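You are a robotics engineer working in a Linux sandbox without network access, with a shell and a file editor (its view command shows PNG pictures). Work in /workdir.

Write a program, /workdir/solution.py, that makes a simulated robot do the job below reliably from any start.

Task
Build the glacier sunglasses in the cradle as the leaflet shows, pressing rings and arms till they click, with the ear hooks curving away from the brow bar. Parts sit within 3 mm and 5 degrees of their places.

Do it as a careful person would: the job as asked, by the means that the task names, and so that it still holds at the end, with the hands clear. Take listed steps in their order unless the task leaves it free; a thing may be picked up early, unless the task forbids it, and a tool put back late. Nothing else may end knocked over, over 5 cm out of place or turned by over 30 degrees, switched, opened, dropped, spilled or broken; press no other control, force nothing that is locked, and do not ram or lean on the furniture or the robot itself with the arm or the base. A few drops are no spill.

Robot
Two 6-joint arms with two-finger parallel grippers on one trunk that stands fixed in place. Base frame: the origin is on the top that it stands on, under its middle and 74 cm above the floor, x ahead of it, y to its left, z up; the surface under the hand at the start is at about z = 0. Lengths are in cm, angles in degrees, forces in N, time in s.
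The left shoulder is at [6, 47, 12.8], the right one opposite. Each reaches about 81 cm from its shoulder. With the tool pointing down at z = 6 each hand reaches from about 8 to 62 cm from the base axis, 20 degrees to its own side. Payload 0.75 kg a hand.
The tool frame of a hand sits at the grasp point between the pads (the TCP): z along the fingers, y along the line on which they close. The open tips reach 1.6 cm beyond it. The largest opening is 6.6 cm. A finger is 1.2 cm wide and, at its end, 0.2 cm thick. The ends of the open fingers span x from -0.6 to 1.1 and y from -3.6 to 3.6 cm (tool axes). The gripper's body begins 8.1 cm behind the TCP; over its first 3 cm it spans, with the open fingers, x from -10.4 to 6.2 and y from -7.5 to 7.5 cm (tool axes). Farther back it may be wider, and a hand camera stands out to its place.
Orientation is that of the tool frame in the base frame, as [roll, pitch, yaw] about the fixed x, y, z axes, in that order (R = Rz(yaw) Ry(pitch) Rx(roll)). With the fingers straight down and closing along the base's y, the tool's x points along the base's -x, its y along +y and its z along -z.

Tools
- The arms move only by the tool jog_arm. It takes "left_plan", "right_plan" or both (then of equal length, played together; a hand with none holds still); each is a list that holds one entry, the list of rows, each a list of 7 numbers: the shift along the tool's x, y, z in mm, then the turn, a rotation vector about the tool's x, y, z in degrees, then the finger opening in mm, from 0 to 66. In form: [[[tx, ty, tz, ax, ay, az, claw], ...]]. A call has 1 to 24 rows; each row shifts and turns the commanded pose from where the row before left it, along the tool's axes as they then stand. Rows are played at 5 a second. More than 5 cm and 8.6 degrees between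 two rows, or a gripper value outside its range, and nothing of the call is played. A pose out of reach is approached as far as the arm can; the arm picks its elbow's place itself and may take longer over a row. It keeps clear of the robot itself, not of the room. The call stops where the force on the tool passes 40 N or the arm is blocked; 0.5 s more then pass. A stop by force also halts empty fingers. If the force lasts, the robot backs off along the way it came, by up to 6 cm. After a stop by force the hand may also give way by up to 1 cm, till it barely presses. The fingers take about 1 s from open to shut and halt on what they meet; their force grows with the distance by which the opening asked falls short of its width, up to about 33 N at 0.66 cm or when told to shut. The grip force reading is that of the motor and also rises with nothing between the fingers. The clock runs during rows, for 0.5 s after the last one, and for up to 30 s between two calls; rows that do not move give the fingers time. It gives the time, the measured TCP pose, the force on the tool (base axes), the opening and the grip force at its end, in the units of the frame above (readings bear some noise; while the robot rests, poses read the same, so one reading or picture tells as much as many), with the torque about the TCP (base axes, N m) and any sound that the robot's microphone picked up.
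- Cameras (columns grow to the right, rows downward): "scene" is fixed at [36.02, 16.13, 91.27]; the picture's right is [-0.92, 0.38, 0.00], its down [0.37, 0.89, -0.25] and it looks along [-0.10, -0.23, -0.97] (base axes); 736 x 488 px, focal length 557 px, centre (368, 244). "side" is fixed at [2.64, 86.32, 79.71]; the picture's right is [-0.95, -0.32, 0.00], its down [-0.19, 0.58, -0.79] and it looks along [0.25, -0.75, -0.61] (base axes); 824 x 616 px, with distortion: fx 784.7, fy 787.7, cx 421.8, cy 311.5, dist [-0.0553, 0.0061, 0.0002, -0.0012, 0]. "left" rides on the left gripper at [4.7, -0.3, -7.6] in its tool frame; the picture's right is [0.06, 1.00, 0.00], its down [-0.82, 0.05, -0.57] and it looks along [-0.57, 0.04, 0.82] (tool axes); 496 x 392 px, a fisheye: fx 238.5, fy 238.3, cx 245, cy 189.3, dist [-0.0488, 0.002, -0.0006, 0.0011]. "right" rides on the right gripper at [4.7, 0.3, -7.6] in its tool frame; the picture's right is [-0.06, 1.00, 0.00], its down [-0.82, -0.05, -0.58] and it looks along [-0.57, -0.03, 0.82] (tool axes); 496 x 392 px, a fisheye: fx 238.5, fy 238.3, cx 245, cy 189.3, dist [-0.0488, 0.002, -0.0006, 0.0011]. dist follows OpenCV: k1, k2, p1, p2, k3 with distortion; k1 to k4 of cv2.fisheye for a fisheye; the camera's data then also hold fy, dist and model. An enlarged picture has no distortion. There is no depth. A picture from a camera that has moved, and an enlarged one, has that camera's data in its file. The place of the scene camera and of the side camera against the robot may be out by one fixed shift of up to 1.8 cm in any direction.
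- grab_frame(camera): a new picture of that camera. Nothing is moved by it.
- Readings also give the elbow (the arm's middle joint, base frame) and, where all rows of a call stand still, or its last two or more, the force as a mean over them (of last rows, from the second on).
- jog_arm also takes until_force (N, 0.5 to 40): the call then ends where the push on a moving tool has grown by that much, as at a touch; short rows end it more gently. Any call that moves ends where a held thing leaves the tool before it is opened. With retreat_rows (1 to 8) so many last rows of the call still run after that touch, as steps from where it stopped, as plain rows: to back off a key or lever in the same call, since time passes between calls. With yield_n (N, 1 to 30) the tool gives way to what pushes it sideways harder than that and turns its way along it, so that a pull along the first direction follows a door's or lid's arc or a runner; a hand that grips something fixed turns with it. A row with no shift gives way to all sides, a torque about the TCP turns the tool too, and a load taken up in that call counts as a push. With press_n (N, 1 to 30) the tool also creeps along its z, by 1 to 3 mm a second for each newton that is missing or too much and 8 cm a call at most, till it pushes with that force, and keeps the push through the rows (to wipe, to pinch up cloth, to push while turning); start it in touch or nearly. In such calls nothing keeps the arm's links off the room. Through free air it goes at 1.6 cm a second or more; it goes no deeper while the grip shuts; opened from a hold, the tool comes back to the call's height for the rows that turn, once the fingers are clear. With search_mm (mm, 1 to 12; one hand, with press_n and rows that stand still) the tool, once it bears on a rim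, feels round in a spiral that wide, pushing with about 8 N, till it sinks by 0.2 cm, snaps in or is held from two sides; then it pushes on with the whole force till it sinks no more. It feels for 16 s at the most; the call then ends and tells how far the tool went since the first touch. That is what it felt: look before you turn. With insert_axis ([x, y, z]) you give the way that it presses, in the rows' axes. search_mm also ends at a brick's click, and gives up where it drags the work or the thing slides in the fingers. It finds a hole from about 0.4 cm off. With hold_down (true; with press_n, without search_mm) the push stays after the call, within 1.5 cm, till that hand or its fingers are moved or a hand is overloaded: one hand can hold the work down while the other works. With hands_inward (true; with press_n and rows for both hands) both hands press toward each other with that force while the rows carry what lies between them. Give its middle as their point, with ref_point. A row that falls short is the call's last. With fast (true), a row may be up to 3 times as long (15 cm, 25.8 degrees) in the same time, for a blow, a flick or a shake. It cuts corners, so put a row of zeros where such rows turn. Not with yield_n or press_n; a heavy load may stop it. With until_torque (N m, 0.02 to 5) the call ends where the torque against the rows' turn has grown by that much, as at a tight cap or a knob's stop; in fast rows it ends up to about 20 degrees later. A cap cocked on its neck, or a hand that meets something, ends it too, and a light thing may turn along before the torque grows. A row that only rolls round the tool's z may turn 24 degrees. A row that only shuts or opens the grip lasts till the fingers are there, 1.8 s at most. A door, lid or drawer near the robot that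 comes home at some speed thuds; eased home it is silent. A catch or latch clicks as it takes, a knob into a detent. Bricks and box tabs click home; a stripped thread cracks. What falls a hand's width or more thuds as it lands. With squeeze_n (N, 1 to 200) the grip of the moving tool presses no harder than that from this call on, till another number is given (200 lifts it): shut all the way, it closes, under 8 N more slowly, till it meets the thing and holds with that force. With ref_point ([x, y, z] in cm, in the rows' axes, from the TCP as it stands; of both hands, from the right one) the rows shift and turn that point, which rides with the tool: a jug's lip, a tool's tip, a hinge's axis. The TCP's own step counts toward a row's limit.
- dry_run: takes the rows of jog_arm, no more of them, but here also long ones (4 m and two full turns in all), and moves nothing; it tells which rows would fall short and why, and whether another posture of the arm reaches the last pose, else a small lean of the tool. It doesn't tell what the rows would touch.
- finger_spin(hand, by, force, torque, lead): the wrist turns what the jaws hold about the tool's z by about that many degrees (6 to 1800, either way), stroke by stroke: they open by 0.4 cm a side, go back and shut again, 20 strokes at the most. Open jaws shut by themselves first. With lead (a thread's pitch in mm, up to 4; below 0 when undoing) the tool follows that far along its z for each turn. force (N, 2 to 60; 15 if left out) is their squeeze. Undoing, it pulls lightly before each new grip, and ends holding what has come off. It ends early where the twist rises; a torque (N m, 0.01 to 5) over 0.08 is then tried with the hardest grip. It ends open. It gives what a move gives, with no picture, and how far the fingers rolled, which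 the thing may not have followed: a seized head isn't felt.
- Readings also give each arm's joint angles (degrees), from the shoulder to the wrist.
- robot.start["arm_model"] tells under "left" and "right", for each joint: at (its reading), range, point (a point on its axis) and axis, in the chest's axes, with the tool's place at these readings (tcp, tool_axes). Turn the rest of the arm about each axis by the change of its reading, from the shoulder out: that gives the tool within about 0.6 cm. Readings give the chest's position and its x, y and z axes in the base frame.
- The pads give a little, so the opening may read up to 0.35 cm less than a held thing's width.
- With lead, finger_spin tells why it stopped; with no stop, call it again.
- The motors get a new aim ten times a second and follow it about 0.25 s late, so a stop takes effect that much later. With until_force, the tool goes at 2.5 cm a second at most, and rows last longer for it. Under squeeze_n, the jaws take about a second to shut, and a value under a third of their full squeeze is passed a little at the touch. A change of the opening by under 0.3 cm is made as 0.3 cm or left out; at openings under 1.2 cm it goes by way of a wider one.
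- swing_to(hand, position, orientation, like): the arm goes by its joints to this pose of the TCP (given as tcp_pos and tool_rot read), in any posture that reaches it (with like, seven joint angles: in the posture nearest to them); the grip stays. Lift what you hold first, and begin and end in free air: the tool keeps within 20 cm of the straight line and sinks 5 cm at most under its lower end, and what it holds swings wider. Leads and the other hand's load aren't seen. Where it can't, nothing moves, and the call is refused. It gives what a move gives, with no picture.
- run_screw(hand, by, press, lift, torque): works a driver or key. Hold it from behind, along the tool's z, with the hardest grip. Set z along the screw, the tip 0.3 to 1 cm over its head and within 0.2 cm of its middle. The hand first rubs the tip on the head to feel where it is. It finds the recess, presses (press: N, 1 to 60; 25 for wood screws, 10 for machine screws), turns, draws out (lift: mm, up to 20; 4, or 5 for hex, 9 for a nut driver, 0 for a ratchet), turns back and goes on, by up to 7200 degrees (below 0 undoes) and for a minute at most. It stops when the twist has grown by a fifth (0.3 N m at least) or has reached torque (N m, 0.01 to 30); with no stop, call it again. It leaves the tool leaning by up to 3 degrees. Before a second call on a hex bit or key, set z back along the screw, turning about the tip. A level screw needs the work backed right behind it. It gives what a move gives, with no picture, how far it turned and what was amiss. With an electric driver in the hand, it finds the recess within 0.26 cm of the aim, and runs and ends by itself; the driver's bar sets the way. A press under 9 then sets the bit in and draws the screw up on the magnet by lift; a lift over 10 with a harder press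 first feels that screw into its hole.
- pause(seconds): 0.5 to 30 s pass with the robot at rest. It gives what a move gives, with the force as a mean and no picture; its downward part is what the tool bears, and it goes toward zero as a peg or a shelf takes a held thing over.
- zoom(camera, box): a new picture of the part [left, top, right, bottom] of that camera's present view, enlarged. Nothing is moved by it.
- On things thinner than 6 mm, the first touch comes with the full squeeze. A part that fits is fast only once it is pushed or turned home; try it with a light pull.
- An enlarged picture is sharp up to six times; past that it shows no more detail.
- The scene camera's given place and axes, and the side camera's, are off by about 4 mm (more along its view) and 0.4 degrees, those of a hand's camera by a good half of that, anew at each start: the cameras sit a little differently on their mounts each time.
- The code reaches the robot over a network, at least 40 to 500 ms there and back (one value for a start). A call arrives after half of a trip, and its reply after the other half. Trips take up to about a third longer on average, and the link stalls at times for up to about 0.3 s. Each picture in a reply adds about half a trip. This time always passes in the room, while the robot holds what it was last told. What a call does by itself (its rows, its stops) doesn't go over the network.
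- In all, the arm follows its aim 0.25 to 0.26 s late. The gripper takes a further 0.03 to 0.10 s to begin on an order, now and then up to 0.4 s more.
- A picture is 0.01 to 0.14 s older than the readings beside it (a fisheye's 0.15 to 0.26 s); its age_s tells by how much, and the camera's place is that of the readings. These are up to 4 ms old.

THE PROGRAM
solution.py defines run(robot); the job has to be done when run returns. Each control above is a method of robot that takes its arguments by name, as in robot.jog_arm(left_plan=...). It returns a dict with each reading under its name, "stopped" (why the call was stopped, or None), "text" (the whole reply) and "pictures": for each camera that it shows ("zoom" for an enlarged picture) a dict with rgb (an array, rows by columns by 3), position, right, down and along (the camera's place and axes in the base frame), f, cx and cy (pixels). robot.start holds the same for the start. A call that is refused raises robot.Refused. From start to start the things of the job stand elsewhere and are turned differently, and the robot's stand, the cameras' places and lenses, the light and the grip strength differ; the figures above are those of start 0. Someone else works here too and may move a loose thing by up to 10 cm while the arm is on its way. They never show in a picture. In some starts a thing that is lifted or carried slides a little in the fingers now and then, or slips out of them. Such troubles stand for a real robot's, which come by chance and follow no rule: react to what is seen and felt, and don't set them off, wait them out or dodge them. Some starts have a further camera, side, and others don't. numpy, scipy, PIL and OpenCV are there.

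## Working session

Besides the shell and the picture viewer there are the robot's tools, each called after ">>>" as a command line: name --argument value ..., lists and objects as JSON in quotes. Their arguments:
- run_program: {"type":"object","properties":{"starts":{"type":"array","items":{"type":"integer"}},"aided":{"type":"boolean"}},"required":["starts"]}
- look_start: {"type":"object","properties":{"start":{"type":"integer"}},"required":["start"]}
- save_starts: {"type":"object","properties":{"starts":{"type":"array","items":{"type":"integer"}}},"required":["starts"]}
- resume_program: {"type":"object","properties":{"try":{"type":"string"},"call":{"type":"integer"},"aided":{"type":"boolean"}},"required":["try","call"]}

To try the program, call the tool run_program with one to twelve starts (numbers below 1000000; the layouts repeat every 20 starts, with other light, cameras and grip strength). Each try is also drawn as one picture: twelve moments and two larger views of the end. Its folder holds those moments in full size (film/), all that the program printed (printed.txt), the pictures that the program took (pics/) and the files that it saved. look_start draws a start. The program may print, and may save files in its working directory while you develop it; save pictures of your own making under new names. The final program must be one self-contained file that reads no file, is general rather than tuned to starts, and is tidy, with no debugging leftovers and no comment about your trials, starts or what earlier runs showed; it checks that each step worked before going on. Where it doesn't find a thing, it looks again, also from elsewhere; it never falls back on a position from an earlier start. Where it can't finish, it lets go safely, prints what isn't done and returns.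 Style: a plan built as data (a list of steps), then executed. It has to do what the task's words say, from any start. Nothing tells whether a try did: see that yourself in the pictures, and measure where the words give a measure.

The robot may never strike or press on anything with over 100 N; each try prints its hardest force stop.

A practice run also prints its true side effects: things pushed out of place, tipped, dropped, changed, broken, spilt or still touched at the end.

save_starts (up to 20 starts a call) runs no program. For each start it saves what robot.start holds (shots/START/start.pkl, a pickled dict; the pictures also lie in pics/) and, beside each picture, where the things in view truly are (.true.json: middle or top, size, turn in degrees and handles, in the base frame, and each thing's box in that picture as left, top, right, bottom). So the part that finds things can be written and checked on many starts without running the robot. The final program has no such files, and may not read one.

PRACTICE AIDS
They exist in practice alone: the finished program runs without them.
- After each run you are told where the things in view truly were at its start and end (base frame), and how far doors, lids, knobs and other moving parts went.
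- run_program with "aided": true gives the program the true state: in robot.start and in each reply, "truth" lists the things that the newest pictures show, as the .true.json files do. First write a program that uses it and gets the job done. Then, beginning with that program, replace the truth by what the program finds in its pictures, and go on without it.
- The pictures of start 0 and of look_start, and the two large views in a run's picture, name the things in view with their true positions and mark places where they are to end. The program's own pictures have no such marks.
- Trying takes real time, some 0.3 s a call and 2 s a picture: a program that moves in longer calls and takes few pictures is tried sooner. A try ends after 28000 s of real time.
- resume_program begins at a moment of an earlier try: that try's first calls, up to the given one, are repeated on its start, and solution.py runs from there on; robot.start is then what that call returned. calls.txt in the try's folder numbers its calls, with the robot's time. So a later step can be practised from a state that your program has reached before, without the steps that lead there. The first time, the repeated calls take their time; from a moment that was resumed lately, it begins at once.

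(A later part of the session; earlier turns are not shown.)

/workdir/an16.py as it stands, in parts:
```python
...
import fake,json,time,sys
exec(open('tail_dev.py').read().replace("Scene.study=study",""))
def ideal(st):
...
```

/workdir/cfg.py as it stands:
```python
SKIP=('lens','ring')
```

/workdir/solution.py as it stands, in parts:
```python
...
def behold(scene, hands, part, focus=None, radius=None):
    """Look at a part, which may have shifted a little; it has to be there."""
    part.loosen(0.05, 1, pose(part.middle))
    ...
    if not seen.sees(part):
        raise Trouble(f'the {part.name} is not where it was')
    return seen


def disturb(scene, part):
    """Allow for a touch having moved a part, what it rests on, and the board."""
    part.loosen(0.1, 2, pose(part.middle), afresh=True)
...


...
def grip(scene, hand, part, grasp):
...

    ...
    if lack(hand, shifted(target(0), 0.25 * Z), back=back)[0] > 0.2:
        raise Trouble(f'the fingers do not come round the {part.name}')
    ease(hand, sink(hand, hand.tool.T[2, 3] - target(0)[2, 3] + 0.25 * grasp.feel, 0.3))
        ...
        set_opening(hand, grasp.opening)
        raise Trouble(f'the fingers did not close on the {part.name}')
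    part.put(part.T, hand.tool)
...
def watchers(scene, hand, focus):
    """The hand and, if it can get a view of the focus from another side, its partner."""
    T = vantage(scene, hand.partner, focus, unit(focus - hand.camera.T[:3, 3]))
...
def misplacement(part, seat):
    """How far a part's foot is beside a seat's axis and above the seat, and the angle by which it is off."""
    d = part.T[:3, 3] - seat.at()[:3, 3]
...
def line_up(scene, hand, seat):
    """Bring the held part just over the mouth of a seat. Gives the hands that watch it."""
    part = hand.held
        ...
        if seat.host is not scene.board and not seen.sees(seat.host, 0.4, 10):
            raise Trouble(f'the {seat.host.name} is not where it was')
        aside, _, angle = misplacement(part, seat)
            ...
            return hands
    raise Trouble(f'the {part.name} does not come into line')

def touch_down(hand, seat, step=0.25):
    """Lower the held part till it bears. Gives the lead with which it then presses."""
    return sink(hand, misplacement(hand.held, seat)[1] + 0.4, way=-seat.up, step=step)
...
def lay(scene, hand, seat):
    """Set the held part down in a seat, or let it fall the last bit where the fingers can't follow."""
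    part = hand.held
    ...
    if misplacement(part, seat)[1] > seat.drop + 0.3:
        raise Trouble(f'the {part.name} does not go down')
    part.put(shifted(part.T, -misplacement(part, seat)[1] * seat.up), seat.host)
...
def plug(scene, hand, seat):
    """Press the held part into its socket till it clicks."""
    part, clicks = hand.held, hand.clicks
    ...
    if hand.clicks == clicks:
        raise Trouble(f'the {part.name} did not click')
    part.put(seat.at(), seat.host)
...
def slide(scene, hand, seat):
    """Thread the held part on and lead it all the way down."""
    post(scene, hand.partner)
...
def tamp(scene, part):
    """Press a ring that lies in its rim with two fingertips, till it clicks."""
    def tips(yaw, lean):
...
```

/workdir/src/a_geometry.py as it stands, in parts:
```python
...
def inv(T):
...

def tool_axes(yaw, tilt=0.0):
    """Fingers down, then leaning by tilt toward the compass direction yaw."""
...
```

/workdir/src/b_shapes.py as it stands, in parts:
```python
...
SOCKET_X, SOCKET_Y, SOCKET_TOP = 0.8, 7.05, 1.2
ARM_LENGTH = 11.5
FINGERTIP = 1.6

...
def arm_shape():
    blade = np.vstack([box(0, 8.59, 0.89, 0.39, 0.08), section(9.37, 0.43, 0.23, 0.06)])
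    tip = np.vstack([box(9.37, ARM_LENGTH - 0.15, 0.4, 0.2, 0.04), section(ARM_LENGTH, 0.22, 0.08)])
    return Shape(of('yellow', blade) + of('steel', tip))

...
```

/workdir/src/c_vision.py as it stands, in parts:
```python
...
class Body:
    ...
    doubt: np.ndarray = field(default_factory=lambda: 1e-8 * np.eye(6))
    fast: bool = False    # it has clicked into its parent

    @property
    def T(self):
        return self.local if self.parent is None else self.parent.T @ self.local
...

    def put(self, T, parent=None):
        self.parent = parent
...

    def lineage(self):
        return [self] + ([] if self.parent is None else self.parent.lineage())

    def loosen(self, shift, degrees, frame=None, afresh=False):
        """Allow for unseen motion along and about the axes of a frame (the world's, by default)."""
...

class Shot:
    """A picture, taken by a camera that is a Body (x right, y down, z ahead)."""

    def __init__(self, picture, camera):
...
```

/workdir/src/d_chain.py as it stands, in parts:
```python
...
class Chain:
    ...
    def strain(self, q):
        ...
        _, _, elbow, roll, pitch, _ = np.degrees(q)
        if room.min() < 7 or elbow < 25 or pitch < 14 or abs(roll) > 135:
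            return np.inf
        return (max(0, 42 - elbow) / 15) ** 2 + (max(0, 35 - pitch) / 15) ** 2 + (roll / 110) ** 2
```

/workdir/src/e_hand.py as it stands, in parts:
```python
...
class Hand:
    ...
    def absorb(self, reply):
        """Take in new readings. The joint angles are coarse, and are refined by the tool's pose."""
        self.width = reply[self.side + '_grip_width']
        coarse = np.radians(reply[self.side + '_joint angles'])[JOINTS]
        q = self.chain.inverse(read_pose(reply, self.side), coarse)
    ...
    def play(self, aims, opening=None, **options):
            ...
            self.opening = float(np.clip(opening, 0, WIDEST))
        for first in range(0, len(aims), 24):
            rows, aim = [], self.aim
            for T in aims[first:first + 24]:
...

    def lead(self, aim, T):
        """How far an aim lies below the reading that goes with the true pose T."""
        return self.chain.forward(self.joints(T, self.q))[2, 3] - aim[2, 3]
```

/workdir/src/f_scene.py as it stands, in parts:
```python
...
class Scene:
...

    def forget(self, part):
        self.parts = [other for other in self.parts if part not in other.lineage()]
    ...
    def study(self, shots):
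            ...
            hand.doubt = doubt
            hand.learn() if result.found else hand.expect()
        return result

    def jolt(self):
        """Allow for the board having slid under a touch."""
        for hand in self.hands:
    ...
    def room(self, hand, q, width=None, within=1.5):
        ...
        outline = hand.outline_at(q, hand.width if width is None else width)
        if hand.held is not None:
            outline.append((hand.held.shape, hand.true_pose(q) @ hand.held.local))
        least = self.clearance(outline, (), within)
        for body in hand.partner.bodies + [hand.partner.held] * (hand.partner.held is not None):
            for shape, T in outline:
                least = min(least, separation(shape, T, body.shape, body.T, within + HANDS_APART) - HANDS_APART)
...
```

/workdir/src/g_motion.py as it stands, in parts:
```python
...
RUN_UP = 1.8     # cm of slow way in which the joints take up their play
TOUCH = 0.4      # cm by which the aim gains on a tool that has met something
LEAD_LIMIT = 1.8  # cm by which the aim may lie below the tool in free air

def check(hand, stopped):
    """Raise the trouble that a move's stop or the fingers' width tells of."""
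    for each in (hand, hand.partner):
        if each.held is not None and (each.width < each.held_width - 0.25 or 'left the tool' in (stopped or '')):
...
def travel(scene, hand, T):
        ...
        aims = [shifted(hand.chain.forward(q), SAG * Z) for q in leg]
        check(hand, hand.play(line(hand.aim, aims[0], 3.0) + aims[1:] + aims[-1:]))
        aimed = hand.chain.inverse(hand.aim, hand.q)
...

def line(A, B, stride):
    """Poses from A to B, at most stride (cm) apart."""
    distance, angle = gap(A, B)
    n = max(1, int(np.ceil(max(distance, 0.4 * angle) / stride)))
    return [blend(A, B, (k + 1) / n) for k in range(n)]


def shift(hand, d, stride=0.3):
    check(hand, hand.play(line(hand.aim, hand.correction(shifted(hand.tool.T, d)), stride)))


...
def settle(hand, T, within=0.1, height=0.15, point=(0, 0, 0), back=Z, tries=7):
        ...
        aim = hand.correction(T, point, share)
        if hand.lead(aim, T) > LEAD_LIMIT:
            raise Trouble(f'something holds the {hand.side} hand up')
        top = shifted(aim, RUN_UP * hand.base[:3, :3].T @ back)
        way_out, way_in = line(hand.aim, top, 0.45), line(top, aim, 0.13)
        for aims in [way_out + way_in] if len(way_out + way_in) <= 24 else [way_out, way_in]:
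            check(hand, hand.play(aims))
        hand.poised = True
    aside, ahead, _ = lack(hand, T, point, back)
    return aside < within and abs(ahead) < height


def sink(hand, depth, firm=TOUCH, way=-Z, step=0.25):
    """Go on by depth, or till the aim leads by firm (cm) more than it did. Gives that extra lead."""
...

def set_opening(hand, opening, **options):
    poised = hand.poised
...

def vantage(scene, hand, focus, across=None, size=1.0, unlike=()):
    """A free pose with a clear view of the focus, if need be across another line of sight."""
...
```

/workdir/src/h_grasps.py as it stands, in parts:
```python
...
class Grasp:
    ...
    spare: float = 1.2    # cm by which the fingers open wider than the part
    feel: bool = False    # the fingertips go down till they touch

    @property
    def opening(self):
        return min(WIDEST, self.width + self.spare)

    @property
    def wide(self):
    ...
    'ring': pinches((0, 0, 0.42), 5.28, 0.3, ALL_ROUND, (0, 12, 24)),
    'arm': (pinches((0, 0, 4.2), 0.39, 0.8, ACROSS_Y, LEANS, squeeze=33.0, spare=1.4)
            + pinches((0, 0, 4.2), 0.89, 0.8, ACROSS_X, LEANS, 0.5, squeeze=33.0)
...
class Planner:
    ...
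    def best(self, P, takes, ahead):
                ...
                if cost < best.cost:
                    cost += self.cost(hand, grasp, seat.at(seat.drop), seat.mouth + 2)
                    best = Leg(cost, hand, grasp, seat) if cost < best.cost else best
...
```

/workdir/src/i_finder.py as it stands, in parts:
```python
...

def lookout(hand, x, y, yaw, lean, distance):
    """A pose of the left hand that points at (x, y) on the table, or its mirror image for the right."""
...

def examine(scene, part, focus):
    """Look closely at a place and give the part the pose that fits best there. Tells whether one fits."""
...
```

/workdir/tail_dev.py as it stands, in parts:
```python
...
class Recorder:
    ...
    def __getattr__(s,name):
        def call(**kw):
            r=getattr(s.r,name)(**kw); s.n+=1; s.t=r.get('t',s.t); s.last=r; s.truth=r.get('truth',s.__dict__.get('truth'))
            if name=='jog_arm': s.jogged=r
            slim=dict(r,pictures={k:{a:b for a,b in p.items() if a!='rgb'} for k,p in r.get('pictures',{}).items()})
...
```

View /workdir/pics/m1.png

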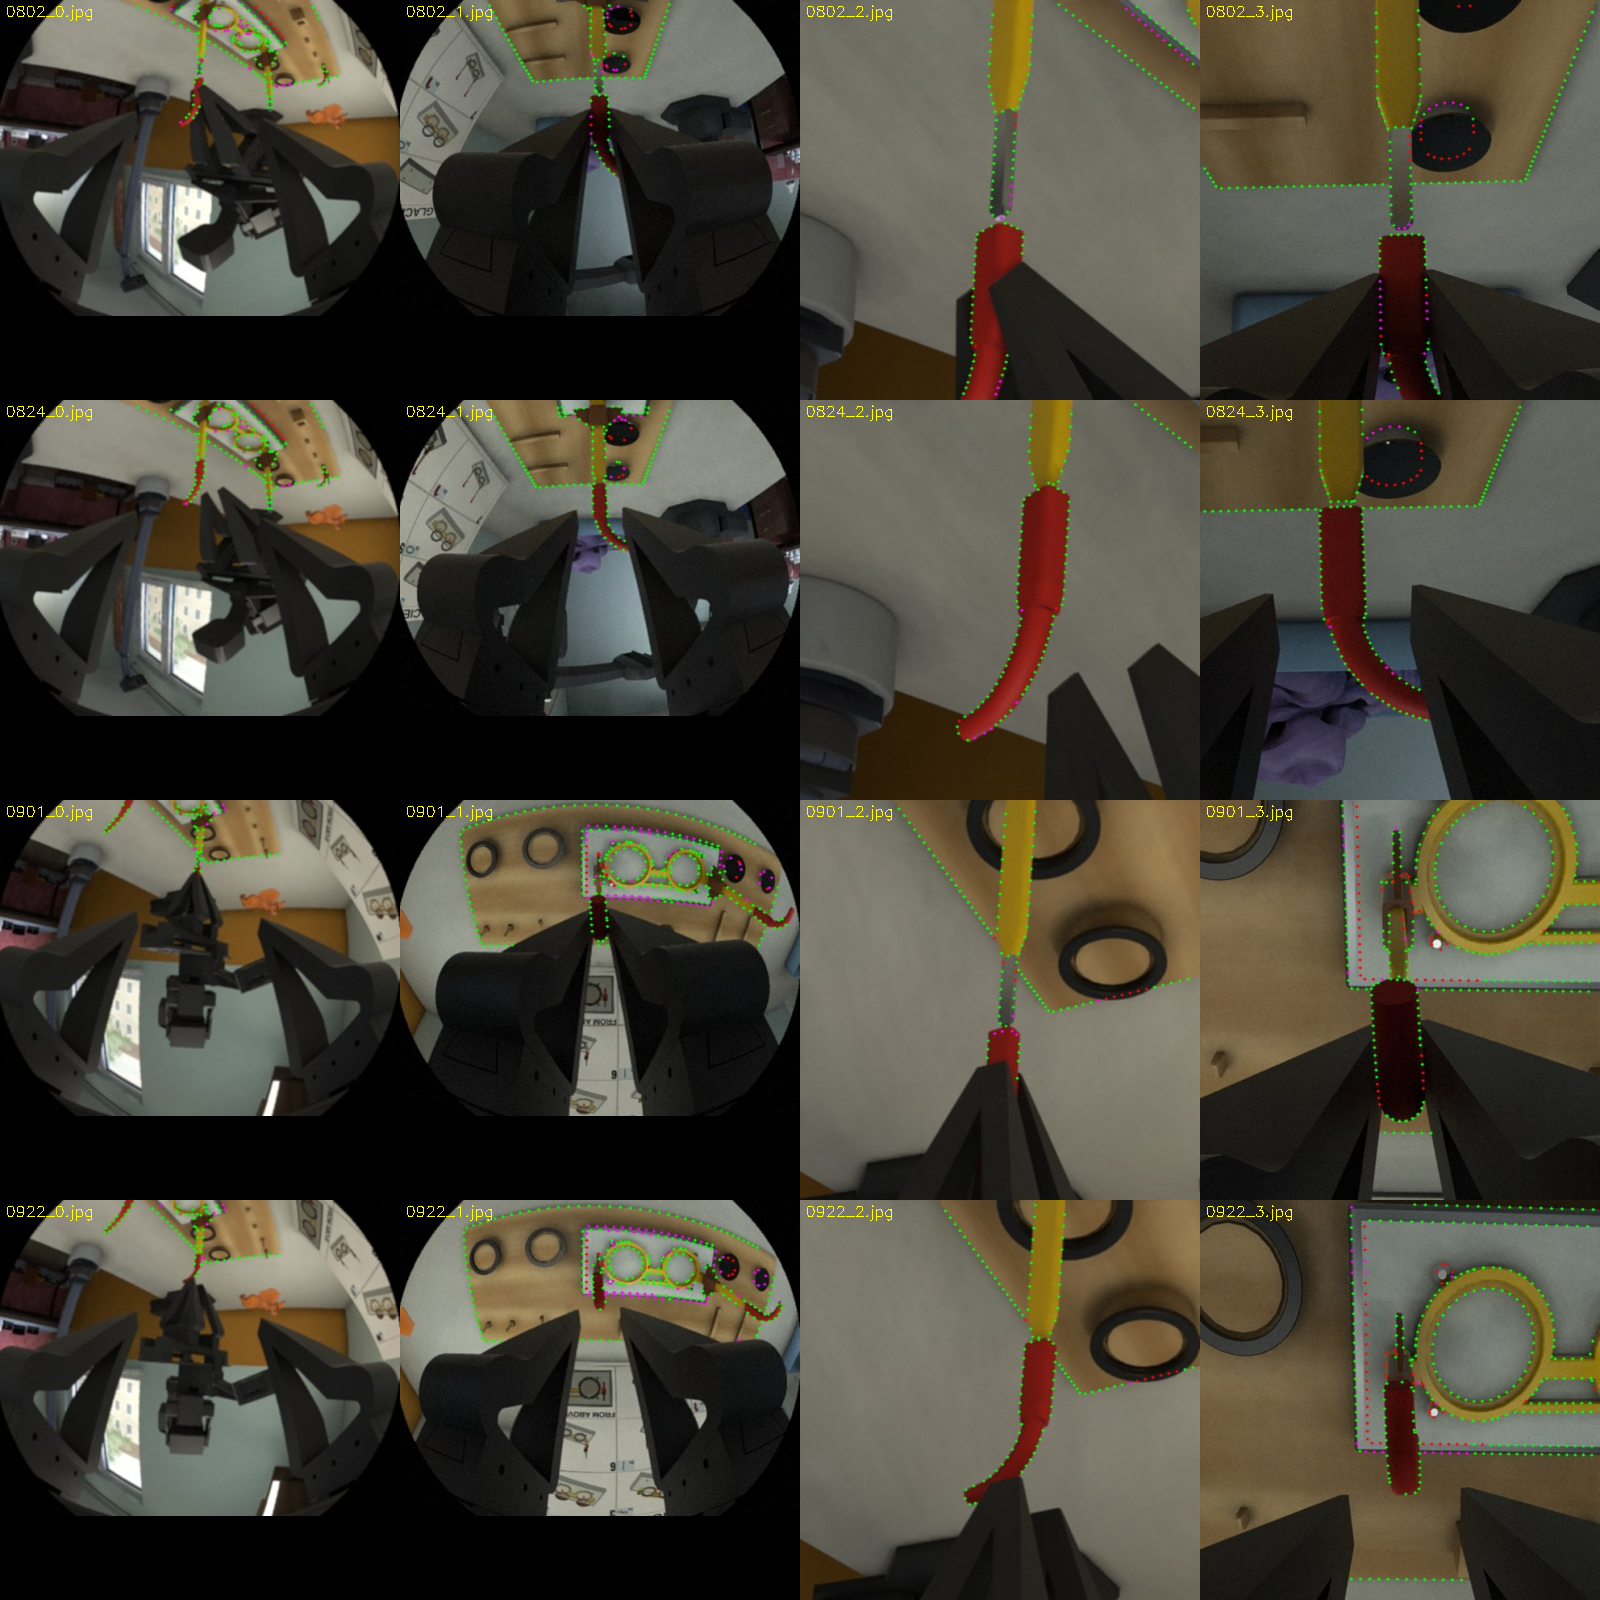

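```bash
cd /workdir
python - <<'E'
import re
def sub(f,a,b,n=1):
    s=open('src/'+f).read(); assert s.count(a)>=1,(f,a); assert n==0 or s.count(a)==n,(f,a,s.count(a)); open('src/'+f,'w').write(s.replace(a,b))
def between(f,a,b,new):
    s=open('src/'+f).read(); i=s.index(a); j=s.index(b,i) if b else len(s); open('src/'+f,'w').write(s[:i]+new+s[j:])
open('ed.py','w').write('''def sub(f,a,b,n=1):
    s=open('src/'+f).read(); assert s.count(a)>=1,(f,a); assert n==0 or s.count(a)==n,(f,a,s.count(a)); open('src/'+f,'w').write(s.replace(a,b))
def between(f,a,b,new):
    s=open('src/'+f).read(); i=s.index(a); j=s.index(b,i) if b else len(s); open('src/'+f,'w').write(s[:i]+new+s[j:])
''')
sub('b_shapes.py',"box(0, 8.59, 0.89, 0.39, 0.08)","box(0.8, 8.59, 0.89, 0.4, 0.08)")
sub('b_shapes.py',"of('steel', tip))","of('steel', tip, box(0, 0.8, 0.6, 0.3, 0.04)))")
between('c_vision.py',"    fast: bool = False","    @property\n    def T(",'''    pivot: np.ndarray = field(default_factory=pose)    # the frame, in its own, in which it shifts and turns
    freedom: object = 1.0                              # how freely, along and about each axis
    fast: bool = False                                 # it has clicked into its parent
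    missed: int = 0                                    # looks on end that should have shown it, and did not

''')
between('c_vision.py',"    def put(self","    def lineage",'''    def put(self, T, parent=None, pivot=None, freedom=1.0):
        self.parent, self.freedom, self.missed = parent, freedom, 0
        self.local = T if parent is None else inv(parent.T) @ T
        self.pivot = pose(self.shape.middle) if pivot is None else pivot

''')
between('c_vision.py',"    def loosen(self","\n\nclass Shot",'''    def loosen(self, shift, degrees, afresh=False):
        """Allow for unseen motion."""
        A = adjoint(self.pivot) * np.repeat([shift, np.radians(degrees)], 3) * self.freedom
        self.doubt = A @ A.T + (0 if afresh else self.doubt)
''')
sub('d_chain.py',"elbow < 25 or","elbow < 21 or")
sub('d_chain.py',"(max(0, 42 - elbow) / 15) ** 2","(max(0, 45 - elbow) / 10) ** 2")
sub('e_hand.py',"""        self.width = reply[self.side + '_grip_width']
""","""        self.width, self.push = reply[self.side + '_grip_width'], reply[self.side + '_ft_force'][2]
""")
sub('e_hand.py',"""        for first in range(0, len(aims), 24):
""","""        aims = [T for A, B in zip([self.aim] + aims, aims) for T in line(A, B, 3.3)]
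        for first in range(0, len(aims), 24):
""")
between('e_hand.py',"\n    def lead(self",None,"")
between('g_motion.py',"def line(A, B","def shift(","")
sub('a_geometry.py',"def tool_axes(",'''def line(A, B, stride):
    """Poses from A to B, at most stride (cm) and 2.5 times as many degrees apart."""
    distance, angle = gap(A, B)
    n = max(1, int(np.ceil(max(distance, 0.4 * angle) / stride)))
    return [blend(A, B, (k + 1) / n) for k in range(n)]


def tool_axes(''')
between('g_motion.py',"TOUCH = 0.4","\n\ndef check",'''TOUCH = 7.5      # N of upward force that the reading passes only when the tool has met something
STIFFNESS = 13   # N by which it grows for each cm that the aim then gains on the tool
MOST_LEAD = 4.0  # cm by which the aim may ever gain on the tool
''')
sub('g_motion.py',"line(hand.aim, aims[0], 3.0) + aims[1:] + aims[-1:]","aims + aims[-1:]")
sub('g_motion.py',"""def shift(hand, d, stride=0.3):
    check(hand, hand.play(line(hand.aim, hand.correction(shifted(hand.tool.T, d)), stride)))
""","""def nudge(hand, T, stride):
    \"\"\"Move the aim by what the tool lacks to have the pose T.\"\"\"
    check(hand, hand.play(line(hand.aim, hand.correction(T), stride)))
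""")
sub('g_motion.py',"""        if hand.lead(aim, T) > LEAD_LIMIT:
            raise Trouble(f'something holds the {hand.side} hand up')
""","")
sub('g_motion.py',"""            check(hand, hand.play(aims))
        hand.poised = True
""","""            check(hand, hand.play(aims))
        if hand.push > TOUCH + 3:
            raise Trouble(f'something holds the {hand.side} hand up')
        hand.poised = True
""")
between('g_motion.py',"def sink(","def set_opening",'''def advance(hand, way, distance, step=0.25, firm=TOUCH, track=None):
    """Go so far along a way, by the readings, steering toward the line through the pose track if one is given.

    Tells whether the tool got there, and did not halt under the force firm.
    """
    start, aimed, gone = hand.tool.T[:3, 3], 0.0, 0.0
    while gone < distance - 0.04:
        T, more = hand.tool.T, np.clip(distance - gone, 0.4 * step, step)
        if track is not None:
            T = blend(T, shifted(track, (T - track)[:3, 3] @ way * way), 0.6)
        nudge(hand, shifted(T, more * way), 0.08 if way[2] < 0 else 0.25)
        aimed, before, gone = aimed + more, gone, (hand.tool.T[:3, 3] - start) @ way
        if aimed - gone > MOST_LEAD or hand.push > firm and gone - before < 0.6 * more:
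            return False
    return True


def ease(hand):
    """Take back the force with which the tool presses down."""
    if hand.push > 5:
        nudge(hand, shifted(hand.tool.T, (hand.push - 4) / STIFFNESS * Z), 0.15)


def draw(hand, distance, way=Z, step=0.7):
    """Draw the tool out along a straight line."""
    if not advance(hand, way, distance, step, np.inf, hand.tool.T):
        raise Trouble(f'something holds the {hand.side} hand down')


def extricate(scene, hand):
    """Draw the hand on till it and what it holds are clear of everything."""
    for _ in range(8):
        if scene.room(hand, hand.q) > 0.25:
            return
        draw(hand, 1.5, Z if hand.held else -hand.tool.T[:3, 2])


''')
sub('g_motion.py',"def vantage(",'''def spread(scene, hand):
    """Open the empty fingers as far as gives them the most room."""
    best = scene.room(hand, hand.q), hand.opening
    for opening in np.arange(WIDEST, hand.opening, -0.4)[::-1]:
        room = scene.room(hand, hand.q, opening)
        if room < best[0] - 0.1:
            break
        best = max(best[0], room), opening
    if best[1] > hand.opening:
        set_opening(hand, best[1])


def vantage(''')
# scene
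sub('f_scene.py',"""            hand.learn() if result.found else hand.expect()
""","""            hand.learn() if result.found else hand.expect()
        for part in self.parts:
            if result.found and result.sought.get(part, 0) >= 15:
                part.missed = part.missed + 1 if result.share(part) < 0.3 else 0
""")
sub('f_scene.py',"""        if hand.held is not None:
            outline.append((hand.held.shape, hand.true_pose(q) @ hand.held.local))
""","""        moved = hand.true_pose(q) @ inv(hand.tool.T)
        outline += [(part.shape, moved @ part.T) for part in self.parts if hand.tool in part.lineage()]
""")
sub('f_scene.py',"""        for body in hand.partner.bodies + [hand.partner.held] * (hand.partner.held is not None):
""","""        for body in hand.partner.bodies + [part for part in self.parts if hand.partner.tool in part.lineage()]:
""")
# grasps
sub('h_grasps.py',"""    feel: bool = False    # the fingertips go down till they touch
""","""    feel: bool = False    # the fingertips go down till they touch
    flat: bool = False    # the pads lie on flat faces, and so set the part square to them

    @property
    def freedom(self):
        return np.array([1, 0.1, 1, 0.08, 1, 0.08] if self.flat else [1, 0.5, 1, 1, 1, 1])
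""")
between('h_grasps.py',"    'arm': (pinches","}\n# Turns",'''    'arm': (pinches((0, 0, 4.2), 0.39, 0.8, ACROSS_Y, LEANS, squeeze=33.0, spare=1.4, flat=True)
            + pinches((0, 0, 4.2), 0.89, 0.8, ACROSS_X, LEANS, 1.5, squeeze=33.0, flat=True)
            + [g for s in BOTH for g in nips((0, -0.19 * s, 1.8), 0.89, SIDES[s], ACROSS_X)]),
    'shield': (pinches((0, 0, 2.3), 0.9, 0.6, ACROSS_Y, LEANS, flat=True)
               + pinches((0, 0, 2.55), 0.9, 0.35, ACROSS_Y, LEANS, 1.2, spare=0.55, flat=True)
               + [g for s in BOTH for g in nips((0, 0.11 * s, 0.7), 1.39, SIDES[s], ACROSS_X)]),
    'hook': (pinches((0, 0, 1.4), 0.65, 0.6, ACROSS_Y, LEANS, flat=True)
             + pinches((0, 0, 1.3), 0.86, 0.5, ACROSS_X, (40, 52, -40), 0.3, flat=True)
             + [g for s in BOTH for g in nips((-1.1, -0.3 * s, 3.88), 0.53, SIDES[s], (30 * s, 180 + 30 * s))]),
''')
sub('h_grasps.py',"seat.at(seat.drop), seat.mouth + 2)","seat.at(seat.drop), seat.mouth + 3.3)")
# finder
between('i_finder.py',"def examine(",None,'''def examine(scene, part, focus, hints=()):
    """Look closely at a place and give the part the pose that fits best there. Tells whether one fits."""
    shots, known = views_of(scene, focus, span(part) - 1), scene.fixtures + scene.parts
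    if not shots:
        return False
    evidences = [Evidence(shot, MATERIALS[part.shape.material[0]], known, 3) for shot in shots]
    poses = []
    for _, T in guesses(part, evidences, focus, 0.8):
        alike = [gap(T, other)[1] for other in poses if angle_between(T[:3, 2], other[:3, 2]) < 40]
        if len(poses) < 6 and len(alike) < 2 and min(alike, default=180) > 30:
            poses.append(T)
    best = 0, None, None
    for k, T in enumerate([*hints, *poses]):
        part.put(T)
        for play in (0.1, 0.05) if k < len(hints) else (0.3, 0.15):
            part.loosen(play, 25 * play, afresh=True)
            seen = fit(shots, known + [part], [part])
        merit = seen.found.get(part, 0) * seen.share(part) * (1.1 if k < len(hints) else 1)
        twin = any(other.name == part.name and np.linalg.norm(other.middle - part.middle) < 0.3 for other in known)
        if merit > best[0] and seen.sees(part, 0.6, 30) and not twin:
            best = merit, part.local, part.doubt
    if best[0]:
        part.local, part.doubt = best[1:]
        part.loosen(0.05, 0.5)
        scene.parts.append(part)
    return best[0] > 0


def search(scene, part, hints=()):
    """Find a part: first at the poses hinted at, then anywhere on the bench, from one lookout after another."""
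    scene.forget(part)
    if hints and examine(scene, part, apply(hints[0], part.shape.middle), hints):
        return
    for place in LOOKOUTS:
        for hand in scene.hands:
            post(scene, hand, place)
        shots, known = map(scene.freeze, scene.look(scene.hands).shots), scene.fixtures + scene.parts
        evidences = [Evidence(shot, MATERIALS[part.shape.material[0]], known, 1) for shot in shots]
        seeds = []
        for area, at in sorted((patch for e in evidences for patch in e.patches()), key=lambda patch: -patch[0]):
            if area > 0.3 and len(seeds) < 5 and all(np.linalg.norm(at - seed) > span(part) - 1 for seed in seeds):
                seeds.append(at)
        finds = [guesses(part, evidences, seed, 0.25 * span(part))[0] for seed in seeds]
        for score, T in sorted(finds, key=lambda find: -find[0])[:3]:
            if score > 0.5 and examine(scene, part, apply(T, part.shape.middle)):
                return
    raise Trouble(f'a {part.name} is not to be found')
''')
E
cat > src/j_skills.py <<'E'
# ---------------------------------------------------------------------------
# Handling a part: taking it, bringing it over a seat, and the ways of making it fast
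# ---------------------------------------------------------------------------

HARDEST = 32    # N with which a part is pressed at the most
PADS = pose((0, 0, 1.2))    # where the pads bear, in the tool's frame


def behold(scene, hands, part, focus=None, radius=None):
    """Look at a part, which may have shifted a little; it has to be there."""
    part.loosen(0.05, 1)
    seen = scene.look(hands, part.middle if focus is None else focus, radius or span(part))
    if not seen.sees(part):
        raise Trouble(f'the {part.name} is not where it was')
    return seen


def disturb(scene, part):
    """Allow for a touch having moved a part, what it rests on, and the board."""
    part.loosen(0.1, 2, afresh=True)
    for host in part.lineage()[1:]:
        if host in scene.parts:
            host.loosen(0.05, 0.5)
    scene.jolt()


def grip(scene, hand, part, grasp):
    def target(distance):
        return backed(part.T @ grasp.pose, distance)

    set_opening(hand, grasp.wide)
    travel(scene, hand, target(BACK_OFF))
    behold(scene, [hand], part)
    back = -target(0)[:3, 2]
    if lack(hand, target(BACK_OFF), back=back)[0] > grasp.spare / 4:
        settle(hand, target(BACK_OFF - 1), grasp.spare / 5, 1.0, back=back)
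    set_opening(hand, grasp.opening)
    settle(hand, target(1.5), 0.15, 0.4, back=back)
    behold(scene, [hand], part)
    settle(hand, shifted(target(0), 0.25 * Z), 0.07, 0.15, back=back)
    if lack(hand, shifted(target(0), 0.25 * Z), back=back)[0] > 0.2:
        raise Trouble(f'the fingers do not come round the {part.name}')
    advance(hand, -Z, hand.tool.T[2, 3] - target(0)[2, 3] + (0.4 if grasp.feel else -0.04))
    ease(hand)
    set_opening(hand, 0, squeeze_n=grasp.squeeze)
    scene.rest()
    if not -0.25 < hand.width - grasp.width < 0.2:
        set_opening(hand, grasp.opening)
        raise Trouble(f'the fingers did not close on the {part.name}')
    pads, pivot = hand.tool.T @ PADS, grasp.pose @ PADS
    askew = untwist(inv(pads) @ part.T @ pivot) * grasp.freedom
    part.put(pads @ twist(askew) @ inv(pivot), hand.tool, pivot, grasp.freedom)
    part.loosen(0.1, 2.5, afresh=True)
    hand.held, hand.held_width = part, hand.width
    scene.jolt()


def let_go(scene, hand):
    """Open the fingers and draw them away."""
    part, hand.held = hand.held, None
    set_opening(hand, hand.width + (0.5 if hand.width > 3 else 1.4))
    disturb(scene, part)
    draw(hand, 1, -hand.tool.T[:3, 2])
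    spread(scene, hand)
    draw(hand, BACK_OFF - 2, -hand.tool.T[:3, 2], 1.0)


def pass_on(scene, hand, meeting):
    part = hand.held
    travel(scene, hand, meeting.pose @ inv(part.local))
    behold(scene, [hand], part)
    grip(scene, hand.partner, part, meeting.grasp)
    let_go(scene, hand)
    behold(scene, [hand.partner], part)


def set_aside(scene, hand):
    """Put what the hand holds on the bare table, however it is held."""
    part = hand.held
    for spot, yaw in itertools.product(LAY_DOWN, (0, 30, -30, 60, -60, 90, -90)):
        T = pose((*spot, 0), turn(Z, yaw) @ hand.tool.T[:3, :3])
        T = shifted(T, (3 - apply(T @ part.local, part.shape.corners)[:, 2].min()) * Z)
        q = hand.joints(T)
        if np.isfinite(hand.chain.strain(q)) and find_way(scene, hand, q):
            travel(scene, hand, T)
            break
    advance(hand, -Z, hand.tool.T[2, 3], 0.6)
    ease(hand)
    part.put(part.T)
    let_go(scene, hand)


def watchers(scene, hand, focus):
    """The hand and, if it can get a view of the focus from another side, its partner."""
    T = vantage(scene, hand.partner, focus, unit(focus - hand.camera.T[:3, 3]))
    if T is None or find_way(scene, hand.partner, hand.partner.joints(T)) is None:
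        return [hand]
    travel(scene, hand.partner, T)
    set_opening(hand.partner, WIDEST)
    return scene.hands


def misplacement(part, seat):
    """How far a part's foot is beside a seat's axis and above the seat, and the angle by which it is off."""
    d = part.T[:3, 3] - seat.at()[:3, 3]
    round_part = SAME[part.name] is ALL_ROUND
    angle = angle_between(part.T[:3, 2], seat.at()[:3, 2]) if round_part else gap(part.T, seat.at())[1]
    return np.linalg.norm(np.cross(d, seat.up)), d @ seat.up, angle


def line_up(scene, hand, seat):
    """Bring the held part just over the mouth of a seat. Gives the hands that watch it."""
    part = hand.held

    def hover(height, within, level):
        settle(hand, seat.at(seat.mouth + height) @ inv(part.local), within, level, part.local[:3, 3], seat.up)
        return behold(scene, hands, part, seat.at(seat.mouth + height / 2)[:3, 3], min(span(part), 3) + height)

    travel(scene, hand, seat.at(seat.mouth + 2.5) @ inv(part.local))
    behold(scene, [hand], part)
    hands = watchers(scene, hand, seat.at(seat.mouth + 0.3)[:3, 3]) if seat.mouth else [hand]
    hover(1.5, 0.2, 0.4)
    for allowed in (0.05, 0.05, 0.06, 0.07, 0.08) if seat.mouth else (0.5, 0.5, 1.0):
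        seen = hover(0.35, 0.8 * allowed, 0.15)
        if seat.host is not scene.board and not seen.sees(seat.host, 0.4, 10):
            raise Trouble(f'the {seat.host.name} is not where it was')
        aside, _, angle = misplacement(part, seat)
        if aside < allowed and angle < 0.5 + 15 * allowed:
            return hands
    raise Trouble(f'the {part.name} does not come into line')


def touch_down(hand, seat):
    """Lower the held part till it bears."""
    advance(hand, -seat.up, misplacement(hand.held, seat)[1] + 0.4)


def press(hand, way, clicks):
    """Press harder and harder till there have been more clicks, or the force is spent. Tells whether there have."""
    start = hand.tool.T[:3, 3]
    for _ in range(int(MOST_LEAD / 0.25)):
        if hand.clicks > clicks or hand.push > HARDEST or (hand.tool.T[:3, 3] - start) @ way > 1.2:
            break
        nudge(hand, shifted(hand.tool.T, 0.25 * way), 0.08)
    ease(hand)
    return hand.clicks > clicks


def lay(scene, hand, seat):
    """Set the held part down in a seat, or let it fall the last bit where the fingers can't follow."""
    part, clicks = hand.held, hand.clicks
    touch_down(hand, seat)
    ease(hand)
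    if misplacement(part, seat)[1] > max(seat.drop + 0.3, seat.mouth - 0.6):
        raise Trouble(f'the {part.name} does not go down')
    part.put(seat.at() @ twist(untwist(inv(seat.at()) @ part.T) * (0.5, 0.5, 0, 0, 0, 1)), seat.host)
    part.fast = hand.clicks > clicks
    let_go(scene, hand)


def plug(scene, hand, seat):
    """Press the held part into its socket till it clicks."""
    part, clicks = hand.held, hand.clicks
    touch_down(hand, seat)
    if misplacement(part, seat)[1] > seat.mouth - 0.2 or not press(hand, -seat.up, clicks):
        raise Trouble(f'the {part.name} did not click')
    part.put(seat.at(), seat.host, pose(), (0.3, 0.3, 0.3, 0.2, 0.2, 0.05))
    part.fast = True
    let_go(scene, hand)


def slide(scene, hand, seat):
    """Thread the held part on and lead it all the way down."""
    part, moving = hand.held, True
    post(scene, hand.partner)
    while moving and misplacement(part, seat)[1] > 1.0:
        above = misplacement(part, seat)[1]
        track = seat.at() @ inv(part.local) if above < seat.mouth - 1 else None
        moving = advance(hand, -seat.up, min(2.0, above - 0.8), 0.6, TOUCH + 1, track)
        behold(scene, [hand], part)
    lay(scene, hand, seat)


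def tamp(scene, part):
    """Press a ring that lies in its rim with two fingertips, till it clicks."""
    def tips(yaw, lean):
        return part.T @ pose((0, 0, 0.5), tool_axes(yaw, lean)) @ pose((-0.07, 0, -FINGERTIP))

    def awkwardness(hand, yaw, lean):
        q = hand.joints(backed(tips(yaw, lean), 1.5))
        if np.isinf(hand.chain.strain(q)) or scene.clearance(hand.outline_at(q, 4.5)) < 0.4:
            return np.inf
        distance, angle = gap(hand.tool.T, tips(yaw, lean))
        return hand.chain.strain(q) + lean / 5 + distance / 20 + angle / 100

    hand, *how = min(itertools.product(scene.hands, ALL_ROUND, (0, 10)), key=lambda way: awkwardness(*way))
    if gap(hand.tool.T, tips(*how))[0] > 6:
        post(scene, hand.partner)
    set_opening(hand, 4.5)
    travel(scene, hand, backed(tips(*how), 2.5))
    settle(hand, backed(tips(*how), 1.5), 0.2, 0.4)
    behold(scene, [hand], part)
    clicks = hand.clicks
    settle(hand, shifted(tips(*how), 0.3 * Z), 0.07, 0.2)
    part.fast = press(hand, -Z, clicks)
    disturb(scene, part)
    draw(hand, 2, Z, 1.0)
    behold(scene, [hand], part)
    if not part.fast:
        raise Trouble(f'the {part.name} did not click')
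E
cat > src/k_plan.py <<'E'
# ---------------------------------------------------------------------------
# The plan, in the leaflet's order, and its execution
# ---------------------------------------------------------------------------

TRIES = 8                   # setbacks in one step after which the job is given up
NEAR, SQUARE = 0.24, 4.7    # cm and degrees within which a part counts as being in its place


@dataclass(frozen=True)
class Step:
    """A part of some kind goes to a place on what an earlier step built."""
    name: str
    kind: str
    onto: str
    place: tuple
    mouth: float             # cm above its place at which it begins to enter
    enter: object            # how the hand that holds it brings it in
    drop: float = 0.0        # cm above its place at which the fingers meet the host
    clicks: bool = False     # it is done only once it has clicked
    fasten: object = None    # what makes it click once it lies there


def pair(kind, onto, place, *how, **more):
    x, y, z = place
    return [Step(f'{side} {kind}', kind, onto.format(side=side), (x, s * y, z), *how, **more)
            for side, s in (('left', 1), ('right', -1))]


PLAN = [
    Step('frame', 'frame', 'cradle', (0, 0, MAT_TOP), 0.6, lay),
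    *pair('lens', 'frame', (0, RIM_Y, LIP_TOP), 0.7, lay, drop=0.6),
    *pair('ring', 'frame', (0, RIM_Y, 0.4), 0.25, lay, drop=0.1, clicks=True, fasten=tamp),
    *pair('arm', 'frame', (SOCKET_X, SOCKET_Y, SOCKET_TOP - TENON), TENON, plug, clicks=True),
    *pair('shield', '{side} arm', (0, 0, TENON), ARM_LENGTH - TENON, slide),
    *pair('hook', '{side} arm', (0, 0, ARM_LENGTH - HOOK_DEPTH), HOOK_DEPTH, lay),
]


class Job:
    def __init__(self, robot):
        self.scene = Scene(robot)
        self.stock = [Body(step.kind, SHAPES[step.kind]) for step in PLAN]
        self.parts = {'cradle': self.scene.board}    # the part that each step uses
        self.failed = []                             # grasps that have not worked
        self.surveyed = False

    def survey(self):
        """Find the board; parts that have a stand are first looked for on it."""
        scene = self.scene
        scene.parts = []
        for kind, stands in STANDS.items():
            for part, (at, _) in zip([part for part in self.stock if part.name == kind], stands):
                part.put(pose(at))
                part.loosen(0.05, 1, afresh=True)
                scene.parts.append(part)
        find_board(scene)
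        for hand in scene.hands:
            post(scene, hand)
            calibrate(scene, hand)
            scene.look([hand])
        self.surveyed = True

    def seats(self, step):
        return [Seat(self.parts[step.onto], pose(step.place, turn(Z, yaw)), step.mouth, step.drop)
                for yaw in SAME[step.kind]]

    def nearest_seat(self, step):
        return min(self.seats(step), key=lambda seat: gap(self.parts[step.name].T, seat.at())[1])

    def in_place(self, step):
        part = self.parts.get(step.name)
        if part not in self.scene.parts or self.scene.holder(part):
            return False
        aside, above, angle = misplacement(part, self.nearest_seat(step))
        proud = 0.15 if step.fasten and not part.fast else 0.0
        return part.fast or np.hypot(aside, above - proud) < NEAR and angle < SQUARE

    def done(self, step):
        return self.in_place(step) and (self.parts[step.name].fast or not step.clicks)

    def find_again(self, step):
        """Look closely for a step's part, first where it was last known to be or would have fallen."""
        part, seat = self.parts[step.name], self.nearest_seat(step)
        over_seat = misplacement(part, seat)[0] < 1.5
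        search(self.scene, part, [seat.at(), part.T] if over_seat else [fallen(part)])
        if misplacement(part, self.nearest_seat(step))[0] < 1.5:
            part.put(part.T, seat.host)

    def next_step(self):
        """Find what has gone missing or seems out of place, and give the first step that is not done."""
        scene = self.scene
        if not any(hand.held for hand in scene.hands):
            for part in self.stock:
                if part not in self.parts.values() and (part not in scene.parts or part.missed > 1):
                    search(scene, part, [part.T] if part in scene.parts else [])
        for step in PLAN:
            part = self.parts.get(step.name)
            if part and not scene.holder(part) and not part.fast and (part.missed > 1 or not self.in_place(step)):
                self.empty_hands()
                self.find_again(step)
            if not self.done(step):
                return step
        return None

    def choose(self, step):
        """The spare part of the step's kind that is the easiest to bring."""
        spare = [part for part in self.stock if part.name == step.kind and part not in self.parts.values()]
        goals = dict.fromkeys(self.seats(step), 0.0)
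        return min(spare, key=lambda part: len(spare) > 1 and Planner(self.scene, part).first_leg(goals).cost)

    def carry(self, part, goals, enter):
        """Take a part to one of the goals, with halts on the way if need be, and bring it in."""
        scene = self.scene
        for _ in range(6):
            holder = scene.holder(part)
            leg = Planner(scene, part, self.failed).first_leg(goals, holder)
            if leg.hand is None:
                self.empty_hands()
                raise Trouble(f'no grasp brings the {part.name} to its place')
            post(scene, leg.hand.partner)
            if holder is None:
                self.failed.append(leg.grasp)
                grip(scene, leg.hand, part, leg.grasp)
                draw(leg.hand, LIFT[part.name])
                extricate(scene, leg.hand)
                behold(scene, [leg.hand], part)
                self.failed.pop()
            if isinstance(leg.end, Meeting):
                pass_on(scene, leg.hand, leg.end)
                continue
            hands = line_up(scene, leg.hand, leg.end)
            (enter if leg.end in goals else lay)(scene, leg.hand, leg.end)
            behold(scene, hands, part)
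            if leg.end in goals:
                return
        raise Trouble(f'the {part.name} does not get to its place')

    def do(self, step):
        if step.name not in self.parts:
            self.parts[step.name] = self.choose(step)
        part = self.parts[step.name]
        if not (self.in_place(step) and step.fasten):
            self.carry(part, dict.fromkeys(self.seats(step), 0.0), step.enter)
        if self.in_place(step) and step.fasten and not part.fast:
            step.fasten(self.scene, part)
        if not self.done(step):
            raise Trouble(f'the {part.name} is not in its place')

    def empty_hands(self):
        for hand in self.scene.hands:
            if hand.held:
                set_aside(self.scene, hand)

    def recover(self):
        """After a setback: note what has been lost, and get the hands clear."""
        scene = self.scene
        scene.rest()
        for hand in scene.hands:
            part = hand.held
            if part and hand.width < hand.held_width - 0.25:
                hand.held = None
                if part.parent is hand.tool:
                    part.put(part.T)
                    scene.forget(part)
            extricate(scene, hand)
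            if hand.held and part.missed:
                set_aside(scene, hand)

    def inspect(self):
        """Look the whole work over from two sides, and leave the hands clear of it."""
        views_of(self.scene, apply(self.parts['frame'].T, (0, 0, 6)), 7)
        for hand in self.scene.hands:
            post(self.scene, hand)

    def finish(self):
        """Let go of whatever is held, and take the hands away."""
        self.recover()
        self.empty_hands()
        for hand in self.scene.hands:
            post(self.scene, hand)


def run(robot):
    job = Job(robot)
    setbacks, name, troubled, inspected = {}, 'survey', False, False
    while setbacks.get(name, 0) < TRIES:
        try:
            if troubled:
                job.recover()
            if not job.surveyed:
                job.survey()
            troubled, step = False, job.next_step()
            if step:
                name, inspected = step.name, False
                job.do(step)
            elif inspected:
                break
            else:
                name, inspected = 'inspection', True
                job.inspect()
        except (Trouble, robot.Refused) as trouble:
            print(f'{name}: {trouble}')
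            setbacks[name], troubled = setbacks.get(name, 0) + 1, True
    try:
        job.finish()
    except (Trouble, robot.Refused) as trouble:
        print(f'The hands could not be taken away: {trouble}')
    left = [step.name for step in PLAN if not job.done(step)]
    print(f'Not done: {", ".join(left)}.' if left else 'The sunglasses are built.')
E
python - <<'E'
from ed import *
sub('b_shapes.py',"ARM_LENGTH = 11.5\n","ARM_LENGTH, TENON, HOOK_DEPTH = 11.5, 0.78, 1.88\n")
sub('b_shapes.py',"box(0.8, 8.59","box(TENON, 8.59"); sub('b_shapes.py',"box(0, 0.8, 0.6, 0.3, 0.04)","box(0, TENON, 0.6, 0.3, 0.04)")
sub('f_scene.py',"    def forget(self","""    def holder(self, part):
        return next((hand for hand in self.hands if part.parent is hand.tool), None)

    def forget(self""")
sub('i_finder.py',"def lookout(",'''def fallen(part):
    """The pose of a part that has come straight down."""
    return shifted(part.T, min(0, floor_height(part.middle) + 1.2 - apply(part.T, part.shape.corners)[:, 2].min()) * Z)


def lookout(''')
E
cat > tail_log.py <<'E'
# ---- logging + resume (dev only) ----
def _wrap(name,pre=None,post_=None,owner=None):
    G=globals(); f=getattr(owner,name) if owner else G[name]
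    def g(*a,**k):
        if pre: say(f'{name}@{ROB[0].n}',pre(*a,**k))
        r=f(*a,**k)
        if post_: say(f' ={name}@{ROB[0].n}',post_(r,*a,**k))
        return r
    g.__name__=name
    setattr(owner,name,g) if owner else G.__setitem__(name,g)
ROB=[None]; JOB=[None]
def _g(g): return '%sw%.1f/%.0f'%('nip' if g.feel else '',g.width,angle_between(g.pose[:3,2],-Z))
def _off(part,seat): return tw(inv(seat.at())@part.T)
def _F(hand): return 'F%.0f w%.2f c%d'%(hand.push,hand.width,hand.clicks)
_wrap('first_leg',None,lambda r,s,goals,holder=None:'NONE' if r.hand is None else f'{s.part.name} {r.cost:.1f} {r.hand.side} {_g(r.grasp)} '+('goal' if r.end in goals else 'meet '+_g(r.end.grasp) if isinstance(r.end,Meeting) else 'halt '+tw(r.end.at())),Planner)
_wrap('grip',lambda sc,h,p,g:f'{p.name} {tw(p.T)}',lambda r,sc,h,p,g:f'{tw(inv(g.pose)@inv(p.local))} {_F(h)}')
_wrap('behold',None,lambda r,sc,hs,p,*a:f'{p.name} {tw(inv(PADS)@p.local@p.pivot if sc.holder(p) else p.local)} {true_of(sc.robot,p)}')
_wrap('line_up',None,lambda r,sc,h,s:f'{len(r)} {_off(h.held,s)}')
_wrap('touch_down',None,lambda r,h,s,*a:f'{_off(h.held,s)} {_F(h)}')
_wrap('press',None,lambda r,h,w,c:f'{r} {_F(h)} peak {ROB[0].peak(h):.0f}')
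_wrap('advance',None,lambda r,h,w,d,*a,**k:f'{w[2]:.1f} {d:.2f} {r} {_F(h)}')
_wrap('examine',lambda sc,p,f,*a:f'{p.name} {f}',lambda r,sc,p,f,*a:f'{r} {tw(p.T)} {true_of(sc.robot,p)}')
_wrap('search',lambda sc,p,*a:f'{p.name} missed {p.missed}')
_wrap('let_go',lambda sc,h,*a:h.side)
_wrap('set_aside',lambda sc,h,*a:h.side)
_wrap('pass_on',lambda sc,h,m:h.side)
_wrap('inspect',lambda s:'',lambda r,s:''.join(f'\nFINAL {k} {tw(p.local)} {true_of(ROB[0],p)}' for k,p in s.parts.items() if k!='cradle'),Job)
Recorder.peak=lambda s,h:max(f[h.side] for f in s.forces[-4:])
_fit=fit
def fit(shots,bodies,free,**kw):
    F=_fit(shots,bodies,free,**kw)
    if len(free)==1 and free[0].shape is not None and shots[0].screens:
        p=free[0]; say('    cand',tw(p.T),F.found.get(p),F.sought.get(p))
    return F
_print=print
def print(*a,**k):
    _print(*a,**k)
    if 'file' not in k:
        say('PRINT',ROB[0].n,*a); dump_state(JOB[0],f'trouble_{ROB[0].n}.pkl')
        if QUIT and any(q in str(a) for q in QUIT): raise SystemExit
_travel=travel
def travel(scene,hand,T):
    JOB[0].goal=(hand.side,T); _travel(scene,hand,T)
_do=Job.do
def do(self,step):
    r=ROB[0]; dump_state(self,f'state_{r.n}.pkl'); say(f'#### {step.name} @{r.n} t={r.t:.0f}')
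    if step.name==STOP or r.t>TMAX: raise SystemExit
    HOOK(self,step); _do(self,step)
    say('DONE',step.name,tw(self.parts[step.name].local),true_of(r,self.parts[step.name]))
Job.do=do
_init=Job.__init__
def init(self,robot):
    JOB[0]=self
    if robot.t>1 and RESUME:
        self.__dict__.update(load_state('/workdir/runs/'+RESUME,robot).__dict__); robot.n=int(re.findall(r'\d+',RESUME)[-1])
    else: _init(self,robot)
    PLAN[:]=[s for s in PLAN if not any(k in s.name for k in SKIP)]
Job.__init__=init
_run=run
def run(robot):
    robot=ROB[0]=Recorder(robot)
    try: _run(robot)
    except SystemExit: pass
    except Exception: print(traceback.format_exc())
RESUME=None; SKIP=(); STOP=None; QUIT=(); TMAX=4200; HOOK=lambda job,step:None
E
python - <<'E'
s=open('tail_dev.py').read()
s=s.replace("s.n=0;","s.n=0; s.forces=[];").replace("if name=='jog_arm': s.jogged=r","if name=='jog_arm': s.forces.append({h:r[h+'_ft_force'][2] for h in('left','right')})")
s=s.replace("""return f"TRUE {R@(t['centre']-o)} yaw {t['yaw']+90-robot.yaw} tilt {t.get('tilt')} MINE {part.middle}\"""","""c=R@(t['centre']-o); f=lambda v:' '.join('%.1f'%x for x in v)
    return f"TRUE {f(c)} yaw {t['yaw']+90-robot.yaw:.0f} tilt {t.get('tilt')} ERR {f(part.middle-c)}\"""")
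open('tail_dev.py','w').write(s)
E
echo "" > cfg.py; python build.py tail_dev.py tail_log.py cfg.py && python -m py_compile solution.py && python -m pyflakes solution.py 2>&1 | head; grep -n "loosen(" src/*.py | cut -c1-150; grep -n "shift(\|sink(" src/*.py
```

```text
python3.13: No module named pyflakes
src/c_vision.py:39:    def loosen(self, shift, degrees, afresh=False):
src/f_scene.py:57:            part.loosen(0.01, 0.15)
src/f_scene.py:64:                    part.loosen(0.12 * widen, 2.5 * widen)
src/i_finder.py:182:        hand.camera.loosen(play, play)
src/i_finder.py:224:            part.loosen(play, 25 * play, afresh=True)
src/i_finder.py:232:        part.loosen(0.05, 0.5)
src/j_skills.py:11:    part.loosen(0.05, 1)
src/j_skills.py:20:    part.loosen(0.1, 2, afresh=True)
src/j_skills.py:23:            host.loosen(0.05, 0.5)
src/j_skills.py:53:    part.loosen(0.1, 2.5, afresh=True)
src/k_plan.py:54:                part.loosen(0.05, 1, afresh=True)
```

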